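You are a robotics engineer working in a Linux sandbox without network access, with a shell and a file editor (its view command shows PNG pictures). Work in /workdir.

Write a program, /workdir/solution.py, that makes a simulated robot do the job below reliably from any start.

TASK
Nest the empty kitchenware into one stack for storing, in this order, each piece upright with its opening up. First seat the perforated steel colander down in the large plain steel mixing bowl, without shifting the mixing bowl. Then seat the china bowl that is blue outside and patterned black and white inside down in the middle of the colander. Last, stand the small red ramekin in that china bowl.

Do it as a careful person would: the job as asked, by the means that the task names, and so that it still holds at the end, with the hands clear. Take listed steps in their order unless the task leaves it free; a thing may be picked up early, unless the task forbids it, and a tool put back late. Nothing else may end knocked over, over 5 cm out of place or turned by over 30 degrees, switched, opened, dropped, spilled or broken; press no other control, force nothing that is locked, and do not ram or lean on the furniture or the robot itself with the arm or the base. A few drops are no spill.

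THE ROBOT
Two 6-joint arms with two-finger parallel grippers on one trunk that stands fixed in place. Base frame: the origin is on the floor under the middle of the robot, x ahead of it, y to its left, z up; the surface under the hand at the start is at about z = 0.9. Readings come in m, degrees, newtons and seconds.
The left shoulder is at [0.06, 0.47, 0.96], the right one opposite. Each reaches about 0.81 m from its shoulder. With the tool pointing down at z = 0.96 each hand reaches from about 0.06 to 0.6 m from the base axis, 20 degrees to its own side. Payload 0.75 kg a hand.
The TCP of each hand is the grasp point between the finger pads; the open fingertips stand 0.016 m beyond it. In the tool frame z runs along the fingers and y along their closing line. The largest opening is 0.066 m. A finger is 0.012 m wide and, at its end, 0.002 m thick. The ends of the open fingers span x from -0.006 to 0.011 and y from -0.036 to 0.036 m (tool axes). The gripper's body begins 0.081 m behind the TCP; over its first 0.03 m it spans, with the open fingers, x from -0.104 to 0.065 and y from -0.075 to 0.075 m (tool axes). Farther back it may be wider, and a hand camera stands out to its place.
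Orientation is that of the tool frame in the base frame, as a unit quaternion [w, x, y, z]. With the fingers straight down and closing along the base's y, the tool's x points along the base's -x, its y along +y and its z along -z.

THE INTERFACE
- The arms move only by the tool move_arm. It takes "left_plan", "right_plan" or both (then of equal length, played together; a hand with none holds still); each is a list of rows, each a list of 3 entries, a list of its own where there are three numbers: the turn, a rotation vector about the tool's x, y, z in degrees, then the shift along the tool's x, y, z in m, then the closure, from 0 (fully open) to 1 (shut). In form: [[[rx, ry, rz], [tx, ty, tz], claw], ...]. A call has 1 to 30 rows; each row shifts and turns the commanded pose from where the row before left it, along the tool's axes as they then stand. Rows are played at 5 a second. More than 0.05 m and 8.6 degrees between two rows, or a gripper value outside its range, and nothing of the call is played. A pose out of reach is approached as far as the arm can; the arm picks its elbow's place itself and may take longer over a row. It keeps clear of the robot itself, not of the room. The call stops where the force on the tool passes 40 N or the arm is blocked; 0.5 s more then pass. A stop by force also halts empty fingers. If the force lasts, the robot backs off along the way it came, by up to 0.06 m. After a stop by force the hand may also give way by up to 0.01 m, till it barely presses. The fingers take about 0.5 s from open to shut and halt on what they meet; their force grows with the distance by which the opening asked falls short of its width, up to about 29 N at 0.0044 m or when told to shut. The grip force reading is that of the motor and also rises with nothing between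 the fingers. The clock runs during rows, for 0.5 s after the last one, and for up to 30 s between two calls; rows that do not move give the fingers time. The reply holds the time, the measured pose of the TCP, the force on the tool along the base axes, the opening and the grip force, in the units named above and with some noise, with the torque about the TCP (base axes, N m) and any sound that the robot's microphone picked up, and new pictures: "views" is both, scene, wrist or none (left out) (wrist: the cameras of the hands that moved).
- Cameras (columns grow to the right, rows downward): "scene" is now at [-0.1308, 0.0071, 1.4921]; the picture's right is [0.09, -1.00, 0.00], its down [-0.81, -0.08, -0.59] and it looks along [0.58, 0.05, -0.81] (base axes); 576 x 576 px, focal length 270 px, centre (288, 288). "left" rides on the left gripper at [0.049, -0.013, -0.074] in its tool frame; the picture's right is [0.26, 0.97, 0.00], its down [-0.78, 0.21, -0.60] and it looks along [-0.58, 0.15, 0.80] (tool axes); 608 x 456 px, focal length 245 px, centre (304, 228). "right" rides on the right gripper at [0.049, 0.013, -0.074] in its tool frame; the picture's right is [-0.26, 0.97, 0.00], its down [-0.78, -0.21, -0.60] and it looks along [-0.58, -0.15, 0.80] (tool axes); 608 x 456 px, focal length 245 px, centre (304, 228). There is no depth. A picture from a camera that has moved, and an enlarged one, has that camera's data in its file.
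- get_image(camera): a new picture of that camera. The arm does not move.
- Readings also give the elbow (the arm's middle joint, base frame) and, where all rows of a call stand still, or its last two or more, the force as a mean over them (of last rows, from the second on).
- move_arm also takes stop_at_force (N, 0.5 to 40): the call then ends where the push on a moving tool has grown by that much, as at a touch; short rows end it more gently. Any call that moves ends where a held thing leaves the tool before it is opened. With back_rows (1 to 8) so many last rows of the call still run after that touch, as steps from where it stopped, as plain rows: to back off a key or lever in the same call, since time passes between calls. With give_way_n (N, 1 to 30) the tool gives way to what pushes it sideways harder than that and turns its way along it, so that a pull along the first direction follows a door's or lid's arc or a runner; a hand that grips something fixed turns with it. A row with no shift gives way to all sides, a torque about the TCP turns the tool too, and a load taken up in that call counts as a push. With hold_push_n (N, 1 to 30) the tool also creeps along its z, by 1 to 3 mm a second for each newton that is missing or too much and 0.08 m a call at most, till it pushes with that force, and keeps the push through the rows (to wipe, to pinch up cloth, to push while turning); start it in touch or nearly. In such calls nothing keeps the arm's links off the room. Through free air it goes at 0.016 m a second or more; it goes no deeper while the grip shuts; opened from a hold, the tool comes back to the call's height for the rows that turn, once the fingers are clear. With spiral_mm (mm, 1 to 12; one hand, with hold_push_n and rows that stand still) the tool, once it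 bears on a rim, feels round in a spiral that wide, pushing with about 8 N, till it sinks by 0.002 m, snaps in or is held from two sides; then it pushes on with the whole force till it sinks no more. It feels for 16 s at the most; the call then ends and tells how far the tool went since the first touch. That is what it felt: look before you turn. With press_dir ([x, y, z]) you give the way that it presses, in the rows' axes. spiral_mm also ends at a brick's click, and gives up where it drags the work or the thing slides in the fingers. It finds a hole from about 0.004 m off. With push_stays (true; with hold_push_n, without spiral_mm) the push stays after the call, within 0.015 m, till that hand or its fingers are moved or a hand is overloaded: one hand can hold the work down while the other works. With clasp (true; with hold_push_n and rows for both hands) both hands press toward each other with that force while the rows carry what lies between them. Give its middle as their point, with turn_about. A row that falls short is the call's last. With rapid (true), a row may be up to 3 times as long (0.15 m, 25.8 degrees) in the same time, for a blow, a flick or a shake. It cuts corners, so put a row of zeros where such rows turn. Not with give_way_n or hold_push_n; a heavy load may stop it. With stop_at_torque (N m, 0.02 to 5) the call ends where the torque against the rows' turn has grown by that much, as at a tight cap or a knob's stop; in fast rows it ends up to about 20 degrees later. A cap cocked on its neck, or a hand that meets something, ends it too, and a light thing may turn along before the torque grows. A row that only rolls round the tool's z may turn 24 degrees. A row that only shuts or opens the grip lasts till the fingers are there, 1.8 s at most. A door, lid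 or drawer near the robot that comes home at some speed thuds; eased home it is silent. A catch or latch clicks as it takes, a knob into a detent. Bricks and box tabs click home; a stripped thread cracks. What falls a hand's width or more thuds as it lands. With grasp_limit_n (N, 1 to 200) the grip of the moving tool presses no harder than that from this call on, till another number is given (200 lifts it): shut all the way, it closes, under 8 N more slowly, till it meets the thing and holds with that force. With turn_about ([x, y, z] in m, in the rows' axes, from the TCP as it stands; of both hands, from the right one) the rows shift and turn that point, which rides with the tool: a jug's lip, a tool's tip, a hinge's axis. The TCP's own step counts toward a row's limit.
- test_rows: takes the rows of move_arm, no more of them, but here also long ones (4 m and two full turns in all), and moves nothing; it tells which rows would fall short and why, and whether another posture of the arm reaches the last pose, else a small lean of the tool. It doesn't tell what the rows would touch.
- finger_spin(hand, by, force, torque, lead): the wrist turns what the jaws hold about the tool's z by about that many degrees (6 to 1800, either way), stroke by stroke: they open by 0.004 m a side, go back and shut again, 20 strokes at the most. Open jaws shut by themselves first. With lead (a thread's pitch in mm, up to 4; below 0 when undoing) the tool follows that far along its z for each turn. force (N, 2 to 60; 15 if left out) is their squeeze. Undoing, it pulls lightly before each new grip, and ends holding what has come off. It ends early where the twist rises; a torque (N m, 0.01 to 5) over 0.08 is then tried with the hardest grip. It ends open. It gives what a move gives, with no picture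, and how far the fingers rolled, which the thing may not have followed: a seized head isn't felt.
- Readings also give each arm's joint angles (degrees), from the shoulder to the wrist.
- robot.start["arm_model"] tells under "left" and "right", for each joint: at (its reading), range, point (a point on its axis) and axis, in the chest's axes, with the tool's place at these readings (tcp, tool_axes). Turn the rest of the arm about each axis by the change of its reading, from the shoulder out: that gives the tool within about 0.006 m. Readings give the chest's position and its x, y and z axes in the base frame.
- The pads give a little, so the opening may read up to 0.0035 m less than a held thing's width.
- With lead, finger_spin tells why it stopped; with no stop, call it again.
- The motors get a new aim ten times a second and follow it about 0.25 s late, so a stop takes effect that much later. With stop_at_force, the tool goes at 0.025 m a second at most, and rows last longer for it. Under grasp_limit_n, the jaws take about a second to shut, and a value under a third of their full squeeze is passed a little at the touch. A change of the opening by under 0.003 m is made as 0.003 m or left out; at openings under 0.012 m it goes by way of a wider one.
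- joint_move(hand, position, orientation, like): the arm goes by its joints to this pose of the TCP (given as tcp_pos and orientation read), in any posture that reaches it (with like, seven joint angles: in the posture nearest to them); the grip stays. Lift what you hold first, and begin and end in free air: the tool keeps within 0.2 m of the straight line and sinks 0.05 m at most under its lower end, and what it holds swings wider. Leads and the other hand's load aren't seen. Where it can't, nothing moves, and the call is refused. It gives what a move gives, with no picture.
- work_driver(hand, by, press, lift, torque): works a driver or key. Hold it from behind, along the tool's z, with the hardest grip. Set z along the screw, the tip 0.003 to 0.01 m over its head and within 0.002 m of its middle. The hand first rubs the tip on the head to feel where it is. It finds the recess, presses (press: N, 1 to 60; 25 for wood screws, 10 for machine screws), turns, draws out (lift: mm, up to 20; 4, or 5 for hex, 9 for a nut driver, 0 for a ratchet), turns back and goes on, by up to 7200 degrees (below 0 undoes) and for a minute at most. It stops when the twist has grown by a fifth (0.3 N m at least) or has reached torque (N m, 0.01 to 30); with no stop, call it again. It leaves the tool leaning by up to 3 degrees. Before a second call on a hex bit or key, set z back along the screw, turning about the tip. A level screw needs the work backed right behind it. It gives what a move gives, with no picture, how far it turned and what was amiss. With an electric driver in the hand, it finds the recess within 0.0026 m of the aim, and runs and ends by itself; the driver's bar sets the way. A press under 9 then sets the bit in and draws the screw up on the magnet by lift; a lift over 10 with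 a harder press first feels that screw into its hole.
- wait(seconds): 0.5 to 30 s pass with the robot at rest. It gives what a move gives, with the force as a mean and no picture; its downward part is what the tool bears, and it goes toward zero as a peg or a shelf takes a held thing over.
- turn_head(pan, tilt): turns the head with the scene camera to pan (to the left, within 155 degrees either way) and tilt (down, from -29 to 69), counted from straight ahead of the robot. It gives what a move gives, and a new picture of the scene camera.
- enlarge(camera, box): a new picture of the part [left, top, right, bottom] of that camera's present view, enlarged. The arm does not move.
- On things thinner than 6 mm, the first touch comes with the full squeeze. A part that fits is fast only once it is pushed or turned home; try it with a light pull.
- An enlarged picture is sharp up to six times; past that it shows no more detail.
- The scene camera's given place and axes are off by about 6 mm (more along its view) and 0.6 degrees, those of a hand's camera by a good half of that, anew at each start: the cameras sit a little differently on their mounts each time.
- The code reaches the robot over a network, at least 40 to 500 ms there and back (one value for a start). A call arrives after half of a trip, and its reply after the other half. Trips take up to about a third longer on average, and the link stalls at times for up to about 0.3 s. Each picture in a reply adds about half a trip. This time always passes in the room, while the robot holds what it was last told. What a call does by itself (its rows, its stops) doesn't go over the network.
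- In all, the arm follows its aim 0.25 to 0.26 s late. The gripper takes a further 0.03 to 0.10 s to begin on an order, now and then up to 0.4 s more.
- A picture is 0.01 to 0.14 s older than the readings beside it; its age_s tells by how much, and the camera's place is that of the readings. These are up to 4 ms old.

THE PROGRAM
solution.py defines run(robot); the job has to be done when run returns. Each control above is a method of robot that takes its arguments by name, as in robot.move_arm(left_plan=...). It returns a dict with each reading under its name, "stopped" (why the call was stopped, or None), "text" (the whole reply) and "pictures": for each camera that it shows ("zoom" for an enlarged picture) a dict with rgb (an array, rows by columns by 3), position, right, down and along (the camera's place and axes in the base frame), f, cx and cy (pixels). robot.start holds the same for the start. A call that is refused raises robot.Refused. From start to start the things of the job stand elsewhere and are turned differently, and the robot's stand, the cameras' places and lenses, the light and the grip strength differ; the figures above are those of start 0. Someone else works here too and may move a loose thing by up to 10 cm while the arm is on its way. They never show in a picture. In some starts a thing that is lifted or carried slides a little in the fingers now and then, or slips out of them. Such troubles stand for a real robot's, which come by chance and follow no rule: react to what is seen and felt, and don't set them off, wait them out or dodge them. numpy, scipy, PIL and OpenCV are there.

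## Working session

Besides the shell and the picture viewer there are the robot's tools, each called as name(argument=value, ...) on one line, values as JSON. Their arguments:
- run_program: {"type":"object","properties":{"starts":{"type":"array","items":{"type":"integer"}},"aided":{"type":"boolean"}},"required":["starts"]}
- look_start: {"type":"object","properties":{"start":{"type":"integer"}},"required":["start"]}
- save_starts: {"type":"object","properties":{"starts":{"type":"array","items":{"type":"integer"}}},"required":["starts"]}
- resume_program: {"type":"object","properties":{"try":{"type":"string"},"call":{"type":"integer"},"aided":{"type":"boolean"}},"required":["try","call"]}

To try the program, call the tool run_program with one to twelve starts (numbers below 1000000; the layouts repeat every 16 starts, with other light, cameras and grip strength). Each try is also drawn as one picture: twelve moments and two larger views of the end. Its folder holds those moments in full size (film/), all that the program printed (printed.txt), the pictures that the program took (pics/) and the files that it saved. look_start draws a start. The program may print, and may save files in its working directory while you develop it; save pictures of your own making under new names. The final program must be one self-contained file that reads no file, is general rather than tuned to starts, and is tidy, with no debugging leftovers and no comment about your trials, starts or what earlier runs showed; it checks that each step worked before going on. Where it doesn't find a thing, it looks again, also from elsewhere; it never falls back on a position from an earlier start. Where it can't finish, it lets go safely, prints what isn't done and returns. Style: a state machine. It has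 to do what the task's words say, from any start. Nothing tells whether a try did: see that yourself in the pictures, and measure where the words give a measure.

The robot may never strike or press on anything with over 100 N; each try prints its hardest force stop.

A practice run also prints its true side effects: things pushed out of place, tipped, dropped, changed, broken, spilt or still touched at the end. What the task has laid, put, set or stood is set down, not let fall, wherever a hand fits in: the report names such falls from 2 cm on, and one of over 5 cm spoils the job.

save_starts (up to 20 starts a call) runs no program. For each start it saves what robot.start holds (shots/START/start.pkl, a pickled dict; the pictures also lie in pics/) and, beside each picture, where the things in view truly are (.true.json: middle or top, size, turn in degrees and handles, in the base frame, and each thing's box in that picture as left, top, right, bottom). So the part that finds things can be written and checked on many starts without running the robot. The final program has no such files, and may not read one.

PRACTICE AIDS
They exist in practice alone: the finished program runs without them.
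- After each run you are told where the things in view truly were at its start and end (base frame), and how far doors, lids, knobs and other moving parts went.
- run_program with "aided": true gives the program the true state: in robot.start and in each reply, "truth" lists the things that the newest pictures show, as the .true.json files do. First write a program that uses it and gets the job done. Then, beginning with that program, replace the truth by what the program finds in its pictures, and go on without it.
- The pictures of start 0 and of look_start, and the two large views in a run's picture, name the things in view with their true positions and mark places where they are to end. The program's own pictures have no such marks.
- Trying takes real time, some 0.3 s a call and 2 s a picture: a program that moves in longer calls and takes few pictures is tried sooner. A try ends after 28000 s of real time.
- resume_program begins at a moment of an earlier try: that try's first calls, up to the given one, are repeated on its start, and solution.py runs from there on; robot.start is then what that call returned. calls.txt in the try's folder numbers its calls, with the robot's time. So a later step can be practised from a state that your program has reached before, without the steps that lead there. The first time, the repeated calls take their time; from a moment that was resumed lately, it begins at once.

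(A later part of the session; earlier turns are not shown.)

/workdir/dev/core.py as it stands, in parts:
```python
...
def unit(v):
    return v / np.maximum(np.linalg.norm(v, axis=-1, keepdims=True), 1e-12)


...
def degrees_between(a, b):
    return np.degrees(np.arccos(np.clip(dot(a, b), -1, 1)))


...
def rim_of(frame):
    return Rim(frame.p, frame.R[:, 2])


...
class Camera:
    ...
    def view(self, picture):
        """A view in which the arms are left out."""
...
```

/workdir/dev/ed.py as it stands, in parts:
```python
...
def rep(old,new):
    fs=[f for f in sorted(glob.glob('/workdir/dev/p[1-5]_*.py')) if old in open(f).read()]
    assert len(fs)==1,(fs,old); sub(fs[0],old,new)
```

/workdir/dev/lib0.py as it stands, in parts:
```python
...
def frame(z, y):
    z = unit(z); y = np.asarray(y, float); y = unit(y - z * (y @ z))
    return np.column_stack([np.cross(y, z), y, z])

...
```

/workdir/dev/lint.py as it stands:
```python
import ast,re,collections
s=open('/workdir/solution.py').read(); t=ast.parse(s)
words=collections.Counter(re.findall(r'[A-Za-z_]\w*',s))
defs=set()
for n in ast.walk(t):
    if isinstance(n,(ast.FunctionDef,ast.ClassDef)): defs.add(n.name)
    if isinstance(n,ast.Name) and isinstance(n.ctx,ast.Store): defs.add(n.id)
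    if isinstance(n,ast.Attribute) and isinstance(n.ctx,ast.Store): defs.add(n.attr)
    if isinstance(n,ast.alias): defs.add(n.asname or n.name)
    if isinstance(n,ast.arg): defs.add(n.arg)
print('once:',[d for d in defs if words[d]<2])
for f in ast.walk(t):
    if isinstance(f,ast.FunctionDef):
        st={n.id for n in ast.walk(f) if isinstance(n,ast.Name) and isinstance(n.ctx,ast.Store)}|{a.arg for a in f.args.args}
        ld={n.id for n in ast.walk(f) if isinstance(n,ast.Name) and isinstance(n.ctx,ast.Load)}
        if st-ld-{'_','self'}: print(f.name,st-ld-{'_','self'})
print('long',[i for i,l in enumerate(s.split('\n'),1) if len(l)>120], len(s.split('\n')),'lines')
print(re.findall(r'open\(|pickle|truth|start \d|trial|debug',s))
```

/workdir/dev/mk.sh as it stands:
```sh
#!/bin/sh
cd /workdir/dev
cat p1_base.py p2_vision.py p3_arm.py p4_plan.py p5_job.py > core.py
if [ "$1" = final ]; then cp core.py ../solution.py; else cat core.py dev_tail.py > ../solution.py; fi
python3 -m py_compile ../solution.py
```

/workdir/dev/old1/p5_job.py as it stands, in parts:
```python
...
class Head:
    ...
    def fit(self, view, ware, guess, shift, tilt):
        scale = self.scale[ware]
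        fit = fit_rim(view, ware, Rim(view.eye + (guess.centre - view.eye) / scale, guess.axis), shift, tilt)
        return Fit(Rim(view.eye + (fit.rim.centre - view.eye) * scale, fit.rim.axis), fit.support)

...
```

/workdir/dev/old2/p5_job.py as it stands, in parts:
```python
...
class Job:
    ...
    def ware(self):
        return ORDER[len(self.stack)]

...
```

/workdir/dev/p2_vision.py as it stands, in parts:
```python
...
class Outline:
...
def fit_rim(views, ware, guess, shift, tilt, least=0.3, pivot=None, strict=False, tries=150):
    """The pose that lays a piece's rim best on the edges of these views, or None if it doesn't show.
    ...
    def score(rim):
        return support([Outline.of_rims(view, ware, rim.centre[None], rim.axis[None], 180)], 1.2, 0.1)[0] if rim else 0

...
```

```bash
cd /workdir/dev && cat core.py | sed -n '901,$p'; cat t73.py; cat ed.py
```

```text
    def levelled(self, rim, z):
        """Where a rim is that is known to be level and at the height z, whatever the camera's own tilt."""
        eye = self.whole.eye
        return Rim(self.whole.at_height(eye + swing(rim.axis, UP) @ (rim.centre - eye), z), UP)

    def examine(self, ware, place, known):
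        """What a close look, past the known pieces, shows of this piece standing upright about a place, or None."""
        guess = Rim(place, UP)
        if not self.whole.frames(rim_points(ware, guess)):
            return None
        view = self.zoom(rim_points(ware, guess), 0.035)
        for other in known:
            if level_distance(other.rim.centre, view.eye) < level_distance(place, view.eye):
                view = view.past(*other)
        rim = fit_rim([view], ware, guess, 0.016, 2.0 * self.doubt, strict=True)
        if not rim or degrees_between(rim.axis, UP) > 7 * self.doubt:
            return None
        if abs((view.eye[2] - place[2]) / (view.eye[2] - rim.centre[2]) - 1) > 0.06 * self.doubt:
            return None
        if not ware.colour:
            return steel_sighting(view, ware, rim)
        return Sighting(rim, None) if colour_match(view, ware, rim.centre[None], rim.axis)[0] > 0.3 else None

    def search(self, ware, z, known, area):
        """Search an area in the last whole view for a piece with its rim at the height z, apart from the known ones."""
        for place in likely_places(self.whole, ware, z, area, 4):
            if all(level_distance(place, rim.centre) > other.radius for other, rim in known):
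                sighting = self.examine(ware, place, known)
                if sighting:
                    return sighting
        return None


class Head(Camera):
    def face(self, pan, tilt):
        self.whole = self.view(self.robot.turn_head(pan=pan, tilt=tilt)['pictures'][self.name])


class HandCamera(Camera):
    """Its correction holds only until its arm moves."""
    doubt = 1.8

    def look(self):
        self.correction = UNMOVED
        self.whole = self.view(self.robot.get_image(camera=self.name)['pictures'][self.name])
        return self.whole


# ---------------------------------------------------------------- the job

MAX_SETBACKS = 7                # for one piece
ON_COUNTER = (0.008, 0.008, 0.002)      # how far off the place of a standing thing may be, along x, y and z
TOUCHDOWN = 0.005               # a piece this near its seat is let go
MOST_DROP = 0.045               # where the hand fits no deeper into the stack, it is let go up to this high
TIPS_GAP = 0.004                # of fingers that are used to push
PRESS = 0.005                   # how far they are aimed beyond what they push on
LOOSE_GAP = 0.022               # the fingers open no wider before they have begun to rise out of the stack
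PRIED_GAP = 0.012               # a piece that holds the shut fingers farther apart has swung down in them
PRIED_SAG = 55                  # by so many degrees
MOST_SAG = 30                   # a piece that is over the stack already is lowered with up to this much
HELD_UP = 0.013                 # a hand that stays this far above its command rests on something
MOST_SHIFT = 0.2                # the stack is looked for this far from its last place
PROPPED = 0.04                  # on the wall of the tipped mixing bowl the colander lies this much higher

Origin = namedtuple('Origin', 'arm frame')      # the arm that first took a piece, and the rim frame that it read


class Job:
    """The state machine. Each state is a method that returns the next state; a Setback leads to recover."""

    def __init__(self, robot):
        self.robot = robot
        self.arms = [Arm(robot, hand) for hand in ('left', 'right')]
        self.head = Head(robot, 'scene', self.arms)
        self.hand_cameras = {arm: HandCamera(robot, arm.hand, self.arms) for arm in self.arms}
        self.stack = []             # what is nested so far, from the mixing bowl up
        self.witnesses = []         # the cameras that are lined up on the stack
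        self.setbacks = 0
        self.ware = MIXING_BOWL     # the piece whose turn it is
        self.rim = None             # where it was found
        self.handles = None         # the bearing of its handles
        self.origin = None          # where it first stood
        self.tipped = False         # whether it keeps the stack from standing upright
        self.arm = None             # the arm that moves it
        self.pinch = None           # the plan for taking it
        self.way_up = []            # the tool's poses from where it took the piece to the height of the carry
        self.way_over = []          # and from there to the stack and down into it
        self.grip = None            # the tool's true pose in the piece's rim frame
        self.read_grip = None       # the same for the tool's pose as it is read
        self.sag = 0                # by how many degrees the piece has swung down in the fingers
        self.side = None            # the bearing of the pinch over the stack

    def run(self):
        state = self.survey
        while state and self.setbacks <= MAX_SETBACKS + 3:
            try:
                state = state()
            except (Setback, self.robot.Refused) as problem:
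                print(f'{self.ware.name}: {problem}')
                self.setbacks += 1
                state = self.recover
        left = [ware.name for ware in ORDER[max(1, len(self.stack)):]]
        print(f'Not done: nesting the {", the ".join(left)}.' if left else 'All pieces are nested.')

    @property
    def landmark(self):
        """The piece that has the top rim of the stack."""
        return self.stack[:2][-1]

    @property
    def seat(self):
        return seat_in(self.stack[-1], self.ware)

    # ------------------------------------------------------------ looking

    def look_round(self, ware, z, known, area):
        """Look from the head for an upright piece with its rim at the height z."""
        for pan, tilt in HEAD_POSES:
            self.head.face(pan, tilt)
            sighting = self.head.search(ware, z, known, area)
            if sighting:
                return sighting._replace(rim=Rim(self.head.whole.at_height(sighting.rim.centre, z), UP))
        return None

    def scout(self, ware, z, known, area):
        """Look for it with the hand cameras; a Setback if they don't see it either."""
        for arm in reversed(self.arms):
            camera = self.hand_cameras[arm]
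            for x, y in SCOUTED:
                arm.travel([arm.lookout(np.array([x, arm.sign * y, z]))], 0.04)
                camera.look()
                sighting = camera.search(ware, z, known, area)
                if sighting:
                    break
            arm.park()
            if sighting:
                return sighting._replace(rim=camera.levelled(sighting.rim, z))
        raise Setback(f'the {ware.name} is not to be seen')

    def find(self, ware, z, known=()):
        return self.look_round(ware, z, known, WORK_AREA) or self.scout(ware, z, known, WORK_AREA)

    def look_into_stack(self):
        """The present piece, if it lies in the stack; then also note how the stack has settled under it."""
        seat = self.seat
        views = self.stack_views(seat)
        rim = self.fit_in_stack(views, seat, 0.008, 4.0, strict=True)
        if not rim or np.linalg.norm(rim.centre - seat.centre) > 0.06 or rim.centre[2] < seat.centre[2] - 0.015:
            return None
        sighting = Sighting(rim, None) if self.ware.colour else steel_sighting(views[0], self.ware, rim)
        if sighting:
            self.settle_stack(views, rim)
        return sighting

    def look_onto_stack(self):
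        """The colander, if it lies on the wall of the mixing bowl and holds that tipped."""
        if self.ware is not COLANDER or not self.origin or self.landmark_from_head():
            return None
        centre = self.landmark.rim.centre
        for place in likely_places(self.head.whole, COLANDER, centre[2] + PROPPED, area_round(centre, MOST_SHIFT), 3):
            guess = Rim(place, UP)
            view = self.head.zoom(rim_points(COLANDER, guess), 0.035)
            rim = fit_rim([view], COLANDER, guess, 0.016, 6.0, strict=True, tries=300)
            sighting = rim and rim.centre[2] > centre[2] + 0.4 * PROPPED and steel_sighting(view, COLANDER, rim)
            if sighting:
                return sighting
        return None

    def rim_from_hand(self):
        """The present piece, as the camera of the hand that hovers over it places it."""
        view = self.hand_cameras[self.arm].look()
        rim = fit_rim([view], self.ware, self.rim, 0.014, 3.5, strict=not self.setbacks)
        if not rim or np.linalg.norm((rim.centre - self.rim.centre) * [1, 1, 0.5]) > 0.035 + 0.01 * self.setbacks:
            raise Setback('it is not where it was')
        return rim

    def landmark_from_head(self):
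        ware, rim = self.landmark
        self.head.face(*HEAD_POSES[0])
        return fit_rim([self.head.zoom(rim_points(ware, rim), 0.03)], ware, rim, ON_COUNTER, 1.0)

    def shift_stack(self, rim):
        """Take note of where the landmark now is."""
        shift = (rim.centre - self.landmark.rim.centre) * [1, 1, 0]
        self.stack = [Standing(ware, Rim(old.centre + shift, old.axis)) for ware, old in self.stack]

    def settle_stack(self, views, rim):
        """The same, by what shows of it round the present piece."""
        before = self.landmark.rim
        under = Rim(np.r_[rim.centre[:2], before.centre[2]], before.axis)
        seen = self.fit_landmark(views, rim, before, 2.0) or self.fit_landmark(views, rim, under, 2.0)
        if seen:
            if level_distance(seen.centre, before.centre) > 0.015:
                print('The mixing bowl has shifted.')
            self.shift_stack(seen)
            if self.landmark.ware is COLANDER:
                self.stack[1] = Standing(COLANDER, seen)

    def stack_views(self, rim):
        """Close views of the stack and of the present piece about this pose."""
        points = np.concatenate([rim_points(*self.landmark), rim_points(self.ware, rim)])
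        return [camera.zoom(points, 0.025) for camera in self.witnesses]

    def fit_in_stack(self, views, guess, shift, tilt, strict=False):
        """The present piece, over or in the stack; searched for more widely if it isn't near the guess."""
        views = [view.into(*self.landmark) for view in views]
        return (fit_rim(views, self.ware, guess, shift, tilt, least=0.15, strict=strict)
                or fit_rim(views, self.ware, guess, 0.025, 14.0, strict=strict))

    def first_sight(self, guess):
        """Views of the held piece over the stack, and its rim; if the cameras disagree, the scene camera's alone."""
        for cameras in (self.witnesses, [self.head]):
            self.witnesses = cameras
            views = self.stack_views(guess)
            rim = self.fit_in_stack(views, guess, 0.014, 3.0)
            if rim and degrees_between(rim.axis, guess.axis) < 18:
                return views, rim
        raise Setback('it does not show over the stack')

    def next_sight(self, guess):
        """The same on the way down; where the hand hides the piece, the arm's readings must do."""
        views = self.stack_views(guess)
        rim = self.fit_in_stack(views, guess, 0.006, 3.0)
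        near = rim and np.linalg.norm(rim.centre - guess.centre) < 0.012 + 0.2 * self.ware.radius
        return views, rim if near else guess

    def fit_landmark(self, views, rim, guess, tilt):
        """The landmark, as it shows past the present piece."""
        views = [view.past(self.ware, rim) for view in views]
        return fit_rim(views, self.landmark.ware, guess, ON_COUNTER, tilt, least=0.15)

    def is_seated(self, rim):
        """Whether the present piece is upright and down in the middle; judged more mildly after several setbacks."""
        tilt, miss = (9, 0.015) if self.setbacks < 3 else (15, 0.025)
        off = foot_of(self.ware, rim) - foot_of(self.ware, self.seat)
        return degrees_between(rim.axis, UP) < tilt and np.linalg.norm(off) < miss

    def has_come_nearer(self, place):
        """Whether the present piece is nearer to a place than when it was first taken."""
        first = self.origin.frame.p if self.origin else self.rim.centre
        return level_distance(self.rim.centre, place) < level_distance(first, place) - 0.03

    # ------------------------------------------------------------ holding

    def pinch_pose(self, rim):
        return chained(rim_frame(rim, self.pinch.outward), self.pinch.astride)

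    def grip_on(self, rim):
        pose = self.arm.pose
        return chained(inverse(rim_frame(rim, pose.p - rim.centre)), pose)

    def held_frame(self, grip):
        return chained(self.arm.pose, inverse(grip))

    def check_hold(self):
        if not self.arm.holding:
            raise Setback('it is not in the fingers')
        if self.arm.gap > PRIED_GAP:
            raise Setback('it hangs askew in the fingers')

    def feel(self, most_sag):
        """Measure with the hand camera how the piece sits in the fingers."""
        self.check_hold()
        view, frame = self.hand_cameras[self.arm].look(), self.held_frame(self.pinch.grip)
        rim, self.sag = fit_held(view, self.ware, frame, self.arm.pose.R[:, 2])
        if self.sag > most_sag:
            raise Setback('it has sagged in the fingers')
        if rim:
            change = chained(inverse(self.grip), self.grip_on(rim))
            self.grip, self.read_grip = chained(self.grip, change), chained(self.read_grip, change)

    def seating(self, side=None):
        return plan_seating(self.arm, self.ware, self.pinch.body, self.grip, self.read_grip, self.stack, side)

    def put_back(self):
        """Take the held piece back the way it came, and set it where it was taken."""
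        arm, way = self.arm, self.way_up + self.way_over
        reached = way[:1 + np.argmin([np.linalg.norm(pose.p - arm.pose.p) for pose in way])]
        up, over = reached[:len(self.way_up)], reached[len(self.way_up):]
        back = over[::-1] + up[-1:]
        sag = PRIED_SAG if arm.gap > PRIED_GAP else self.sag
        if up[1:] and sag:          # it hangs lower, and has to be rolled onto its foot
            raised = [Pose(pose.p + self.ware.radius * UP, pose.R) for pose in back]
            back = [arm.leant(pose, pose.p) for pose in raised]
            up = rolling_up(arm, self.ware, up[0], self.rim, self.pinch.outward, sag)
        if over:
            arm.travel(back, 0.016)
        if up[1:]:
            arm.travel(up[:0:-1], 0.008)
        with suppress(Setback):
            arm.steer(up[:1], 0.004)

    def let_go(self):
        """Open the fingers a little, draw them off the rim and take the hand away."""
        arm = self.arm
        if arm.opening == 0:
            least = min(arm.gap + 0.005, FULL_GAP)
            if self.ware.release_gap > LOOSE_GAP:
                arm.set_gap(max(LOOSE_GAP, least))
                arm.steer([backed(arm.pose, 0.016)], 0.006)
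            arm.set_gap(max(self.ware.release_gap, least))
        rise = top_of(self.stack) + 0.1 - arm.pose.p[2]
        if rise > 0:
            steps = ((0.014, 0.006, 0), (0.04, 0.006, 0), (0.04, max(0.02, rise - 0.04), EASE))
            poses = []
            for back, up, ease in steps:
                pose = Pose(backed(arm.pose, back).p + up * UP, arm.pose.R)
                poses.append(arm.leant(pose, backed(pose, -TIP).p, ease))
            arm.steer(poses[:2], 0.008)
            arm.travel(poses[2:], 0.02)
        arm.park()

    def park(self):
        for arm in self.arms:
            arm.park()

    # ------------------------------------------------------------ states

    def survey(self):
        """Find the mixing bowl, and level the scene camera on it."""
        self.park()
        z = COUNTER_Z + MIXING_BOWL.height
        guess = self.find(MIXING_BOWL, z).rim
        seen = fit_rim([self.head.zoom(rim_points(MIXING_BOWL, guess), 0.03)], MIXING_BOWL, guess, 0.016, 2.0)
        if not seen:
            raise Setback('it does not show from the head')
        self.stack = [Standing(MIXING_BOWL, self.head.levelled(seen, z))]
        self.head.align(seen, self.landmark.rim)
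        return self.next_piece

    def next_piece(self):
        """Take the hands away and turn to the first piece that is not nested yet."""
        self.park()
        if len(self.stack) == len(ORDER):
            return None
        if self.ware is not ORDER[len(self.stack)]:
            self.ware, self.setbacks = ORDER[len(self.stack)], 0
            self.rim = self.origin = self.pinch = None
            for arm in self.arms:
                arm.reserve = RESERVE
        return self.locate

    def locate(self):
        """Find the piece; one that has been worked on may lie in the stack or on it."""
        ware, inside = self.ware, None
        self.witnesses, self.tipped = [self.head], False
        if self.rim:
            self.head.face(*HEAD_POSES[0])
            inside = self.look_into_stack()
        sighting = inside or self.look_onto_stack() or self.find(ware, COUNTER_Z + ware.height, self.stack)
        self.rim, self.handles = sighting
        if self.is_seated(self.rim):
            return self.inspect
        if inside:
            return self.choose_pinch if ware is COLANDER else self.straighten
        return self.locate_stack

    def locate_stack(self):
        """Find the stack anew; if it doesn't show upright, the piece may have come to lie against it."""
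        seen = self.landmark_from_head()
        if not seen:
            print('The stack is not where it was.')
            ware, (centre, _) = self.landmark
            wanted = ware, centre[2], [Standing(self.ware, self.rim)], area_round(centre, MOST_SHIFT)
            sighting = self.look_round(*wanted)
            self.tipped = not sighting and self.has_come_nearer(centre)
            if self.tipped:
                return self.choose_pinch
            self.shift_stack((sighting or self.scout(*wanted)).rim)
            seen = self.landmark_from_head()
        if seen:
            self.shift_stack(seen)
        return self.choose_pinch

    def choose_pinch(self):
        """Choose the hand and the pinch for the piece."""
        failed = self.pinch if self.setbacks >= 3 else None
        pinches = [plan_pinch(arm, self.ware, self.rim, self.handles, self.stack, self.tipped, failed)
                   for arm in ([self.origin.arm] if self.tipped else self.arms)]
        if not any(pinches):
            raise Setback('no hand reaches it')
        self.pinch = min(filter(None, pinches), key=lambda pinch: pinch.cost)
        self.arm = self.pinch.arm
        return self.approach if self.tipped else self.sight_stack

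    def sight_stack(self):
        """Line up the camera of the free hand on the stack, unless it would be in the way there."""
        ware, rim = self.landmark
        free_arm, = (arm for arm in self.arms if arm is not self.arm)
        if level_distance(self.rim.centre, free_arm.shoulder) < level_distance(rim.centre, free_arm.shoulder) - 0.06:
            return self.approach
        free_arm.opening = FULL_GAP
        free_arm.travel([free_arm.lookout(rim.centre)], 0.04)
        camera = self.hand_cameras[free_arm]
        rough = fit_rim([camera.look()], ware, rim, 0.025, 3.0) or rim
        seen = fit_rim([camera.zoom(rim_points(ware, rough), 0.03)], ware, rim, 0.025, 3.0, strict=True, tries=500)
        if seen:
            camera.align(seen, rim)
            self.witnesses.append(camera)
        return self.approach

    def approach(self):
        """Bring the open fingers over the place of the pinch."""
        arm = self.arm
        hover = backed(self.pinch_pose(self.rim), self.ware.pinch_depth + HOVER)
        above = hover.p + max(0.03, top_of(self.stack) + 0.1 - hover.p[2]) * UP
        arm.opening = self.pinch.gap
        arm.travel([arm.leant(Pose(above, hover.R), above), hover])
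        return self.close_in

    def close_in(self):
        """Find the rim with the hand camera and put the fingers astride it."""
        arm = self.arm
        rim = self.rim_from_hand()
        goal = self.pinch_pose(rim)
        arm.steer([backed(goal, self.ware.pinch_depth + 0.015), backed(goal, 0.008)], 0.012)
        arm.steer([goal], 0.006)
        if np.linalg.norm(arm.pose.p - goal.p) > 0.012:
            raise Setback('the fingers did not get round its rim')
        self.grip = self.pinch.grip
        self.read_grip = Pose(self.grip.p + (rim.centre - self.rim.centre) * UP, self.grip.R)
        return self.grasp

    def grasp(self):
        """Shut the fingers on the wall."""
        self.way_up, self.way_over, self.sag = [self.arm.pose], [], 0
        self.origin = self.origin or Origin(self.arm, self.held_frame(self.pinch.astride))
        self.arm.set_gap(0.0)
        self.check_hold()
        return self.lift

    def lift(self):
        """Raise the piece, and check that it is still well in the fingers."""
        self.way_up += rise_over(self.arm, self.ware, self.read_grip, self.stack)
        self.arm.travel(self.way_up[1:], 0.014)
        self.feel(0)
        if backed(self.grip, -TIP).p[2] > -0.4 * self.ware.pinch_depth:
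            raise Setback('it has slid in the fingers')
        return self.set_aside if self.tipped else self.carry

    def carry(self):
        """Bring the piece over the stack."""
        self.side = self.seating().side
        self.way_over = swing_over(self.arm, self.ware, self.read_grip, self.seat.centre, self.side, top_of(self.stack))
        self.arm.travel(self.way_over, 0.022)
        self.feel(MOST_SAG)
        return self.lower

    def lower(self):
        """Lower the piece in ever shorter steps, measuring it and the stack after each, until it is down."""
        arm, ware = self.arm, self.ware
        error = None                # the tool's true pose, in the frame of the one that is read
        landings = 0
        for _ in range(14):
            self.check_hold()
            self.way_over.append(arm.pose)
            guess = rim_of(self.held_frame(self.read_grip))
            views, rim = self.next_sight(guess) if error else self.first_sight(guess)
            self.read_grip = self.grip_on(rim)
            error = error or chained(inverse(self.read_grip), self.grip)
            self.grip = chained(self.read_grip, error)
            seen = self.fit_landmark(views, rim, self.landmark.rim, 0.5)
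            if not seen and foot_of(ware, rim)[2] > top_of(self.stack) and self.setbacks < 3:
                raise Setback('the stack does not show under it')
            nudged = seen and level_distance(seen.centre, self.landmark.rim.centre) > 0.002
            if nudged:
                self.shift_stack(seen)
            seating = self.seating(self.side)
            height = foot_of(ware, rim)[2] - foot_of(ware, rim_of(seating.frame))[2]
            if arm.pose.p[2] - arm.aim.p[2] > HELD_UP:
                arm.travel([arm.pose], 0.014)
                break
            if height < (0.009 if nudged else TOUCHDOWN) or landings == 4:
                break
            landings += height < 0.011
            left = 0.43 * height if height >= 0.011 else 0.002
            aim = Pose(seating.frame.p + left * UP, seating.frame.R)
            goal = carrying(arm, ware, self.read_grip, aim, min(EASE, left / 4))
            arm.steer([goal], np.clip(height / 8, 0.004, 0.014))
        if height + seating.rise > MOST_DROP:
            raise Setback('it does not go down into the stack')
        return self.release

    def release(self):
        """Leave the piece in the stack."""
        self.let_go()
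        return self.inspect

    def inspect(self):
        """Check that the piece is seated."""
        sighting = self.look_into_stack()
        if not sighting:
            raise Setback('it does not show in the stack')
        if not self.is_seated(sighting.rim):
            raise Setback('it sits crooked in the stack')
        self.stack.append(Standing(self.ware, sighting.rim))
        return self.next_piece

    def straighten(self):
        """Draw a piece that lies crooked in the stack to the middle, with the fingertips on its floor."""
        ware = self.ware
        arm = self.arm = min(self.arms, key=lambda arm: level_distance(arm.shoulder, self.seat.centre))
        start, end = (foot_of(ware, rim) + ware.floor_at(0) * rim.axis for rim in (self.rim, self.seat))
        for point in (start, end):
            if headroom(placed(arm.pointing(point), hand_points(TIPS_GAP)), self.stack, 0.0) < -PRESS:
                raise Setback('it lies crooked where no hand fits in')
        hover, above = (arm.pointing(np.r_[start[:2], top_of(self.stack) + rise], EASE) for rise in (HOVER, 0.085))
        arm.opening = TIPS_GAP
        arm.travel([above, hover])
        offset = foot_of(ware, self.rim_from_hand()) - foot_of(ware, self.rim)
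        start, end = start + offset, end + offset
        arm.steer([arm.pointing(start + rise * UP) for rise in (0.06, 0.015)], 0.012)
        arm.steer([arm.pointing(point - PRESS * UP) for point in (start, end)], 0.003)
        arm.travel([arm.pointing(end + 0.06 * UP), above], 0.012)
        arm.park()
        return self.inspect

    def set_aside(self):
        """Have the piece put back where it first stood, a little farther from the stack."""
        arm, ware, (place, axes) = self.arm, self.ware, self.origin.frame
        place = place + 0.025 * heading(bearing(place - self.seat.centre))
        over = swing_over(arm, ware, self.read_grip, place, bearing(axes[:, 0]), top_of(self.stack))
        self.way_up = [carrying(arm, ware, self.grip, Pose(place, axes), 0.0), over[-1]]
        self.way_over = over[::-1]
        raise Setback('it had to be lifted off the stack')

    def recover(self):
        """Empty the hand and take it away; then begin anew with the piece, or give up."""
        if self.arm:
            if self.arm.holding and self.arm.stops < 3:
                self.put_back()
            self.let_go()
        if self.setbacks > MAX_SETBACKS:
            self.park()
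            return None
        return self.next_piece if self.stack else self.survey


def run(robot):
    Job(robot).run()
from t71 import *
def do2(d):
    out=[]
    for f,w,v,tool,frame,fn,gap in cases(d):
        r,s=core.fit_held(v,w,frame,tool.R[:,2]); out.append((d.split('/')[-1],f['n'],f['state'],w.name,f['truth']['tilt'] if f['truth'] else None,round(float(degrees_between(r.axis,UP))) if r else None,bool(r),round(float(s))))
    return out
if __name__=='__main__':
    for name in('073','075'):
        v,tool,frame=case1039(name); print(name,core.fit_held(v,CHINA_BOWL,frame,tool.R[:,2])[1])
    ds=[d for p in('007','008','009','010','011','012','015','018','020','021','022','025','028','029','039','040','041','043','045','046','047') for d in sorted(glob.glob(f'../runs/{p}_*'))]
    with mp.Pool() as p: R=sum(p.map(do2,ds,1),[])
    print(len(R))
    for r in R:
        if r[-1] or not r[-2] or (r[4] is not None and abs(r[4]-r[5])>14): print(r)
import glob
def sub(fn, old, new):
    s=open(fn).read(); assert s.count(old)==1,(fn,s.count(old),old); open(fn,'w').write(s.replace(old,new))
def rep(old,new):
    fs=[f for f in sorted(glob.glob('/workdir/dev/p[1-5]_*.py')) if old in open(f).read()]
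    assert len(fs)==1,(fs,old); sub(fs[0],old,new)
```

```bash
cd /workdir/dev && cat > /tmp/e.py <<'EOF'
import sys; sys.path.insert(0,'/workdir/dev')
from ed import rep
rep('''    pinch = frame.p + ware.radius * frame.R[:, 0]
    snug = (fit_rim([view], ware, rim_of(frame), 0.005, 6.0, least=0.1, pivot=pinch, tries=400)
            or fit_rim([view], ware, rim_of(frame), 0.008, 14.0, least=0.1, pivot=pinch, tries=400))
    fits = [(snug, 0)]
''','''    def sag_of(rim):
        if not rim or degrees_between(rim.axis, unit(view.eye - rim.centre)) > 83:      # edge-on, any line would fit
            return 0
        sag = degrees_between(rim.axis, frame.R[:, 0]) - 90
        return sag if 15 < sag < 60 else 0

    pinch = frame.p + ware.radius * frame.R[:, 0]
    fits = [fit_rim([view], ware, rim_of(frame), 0.005, 6.0, least=0.1, pivot=pinch, tries=400)
            or fit_rim([view], ware, rim_of(frame), 0.008, 14.0, least=0.1, pivot=pinch, tries=400)]
''')
rep('''        sag = degrees_between(rim.axis, frame.R[:, 0]) - 90 if rim else 0
        if sag > 15 and degrees_between(rim.axis, unit(view.eye - rim.centre)) < 83:       # edge-on, any line would fit
            fits.append((rim, sag))
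    return max(fits, key=lambda fit: score(fit[0]))
''','''        if sag_of(rim):
            fits.append(rim)
    best = max(fits, key=score)
    return best, sag_of(best)
''')
EOF
python3 /tmp/e.py && cat p1_base.py p2_vision.py p3_arm.py p4_plan.py p5_job.py > core.py && sed -i "s/'045','046','047')/'045','046','047','048')/" t73.py && time python3 t73.py
```

```text
073 22.363577936451705
075 24.94223227871187
791
('009_start34', 53, 'carry', 'china bowl', 32, 23, True, 29)
('010_start29', 52, 'carry', 'china bowl', 31, 40, True, 42)
('012_start108', 20, 'carry', 'colander', 10, 10, True, 21)
('043_start1032', 18, 'lift', 'colander', 51, 47, True, 47)
('046_start1039', 19, 'lift', 'colander', 22, 24, True, 23)
('046_start1039', 48, 'carry', 'colander', 2, 3, True, 17)
('047_start1039', 130, 'lift', 'china bowl', 24, 19, True, 18)
('047_start325', 132, 'lift', 'china bowl', 21, 23, True, 22)
('047_start326', 38, 'lift', 'colander', 26, 29, True, 28)
('047_start327', 32, 'lift', 'colander', 26, 28, True, 31)
('047_start327', 58, 'lift', 'colander', 48, 47, True, 58)
('047_start328', 44, 'lift', 'colander', 24, 19, True, 18)
('047_start329', 44, 'lift', 'colander', 24, 18, True, 17)
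('047_start329', 126, 'lift', 'china bowl', 26, 23, True, 23)
('048_start330', 43, 'lift', 'colander', 24, 23, True, 22)
('048_start332', 129, 'lift', 'china bowl', 23, 21, True, 20)
('048_start333', 37, 'lift', 'colander', 18, 17, True, 16)
('048_start334', 41, 'lift', 'colander', 26, 21, True, 20)
('048_start334', 126, 'lift', 'china bowl', 23, 24, True, 25)
real	3m15.361s
user	6m18.752s
sys	0m4.690s
```

```bash
cd /workdir/dev && ./mk.sh final && python3 lint.py; awk 'length>120{print FILENAME": "FNR}' ../solution.py; wc -l ../solution.py; cp ../solution.py solution_v5.py; grep -n -i "truth\|open(\|pickle\|start [0-9]\|trial" ../solution.py
```

```text
once: []
long [] 1446 lines
[]
1445 ../solution.py
```

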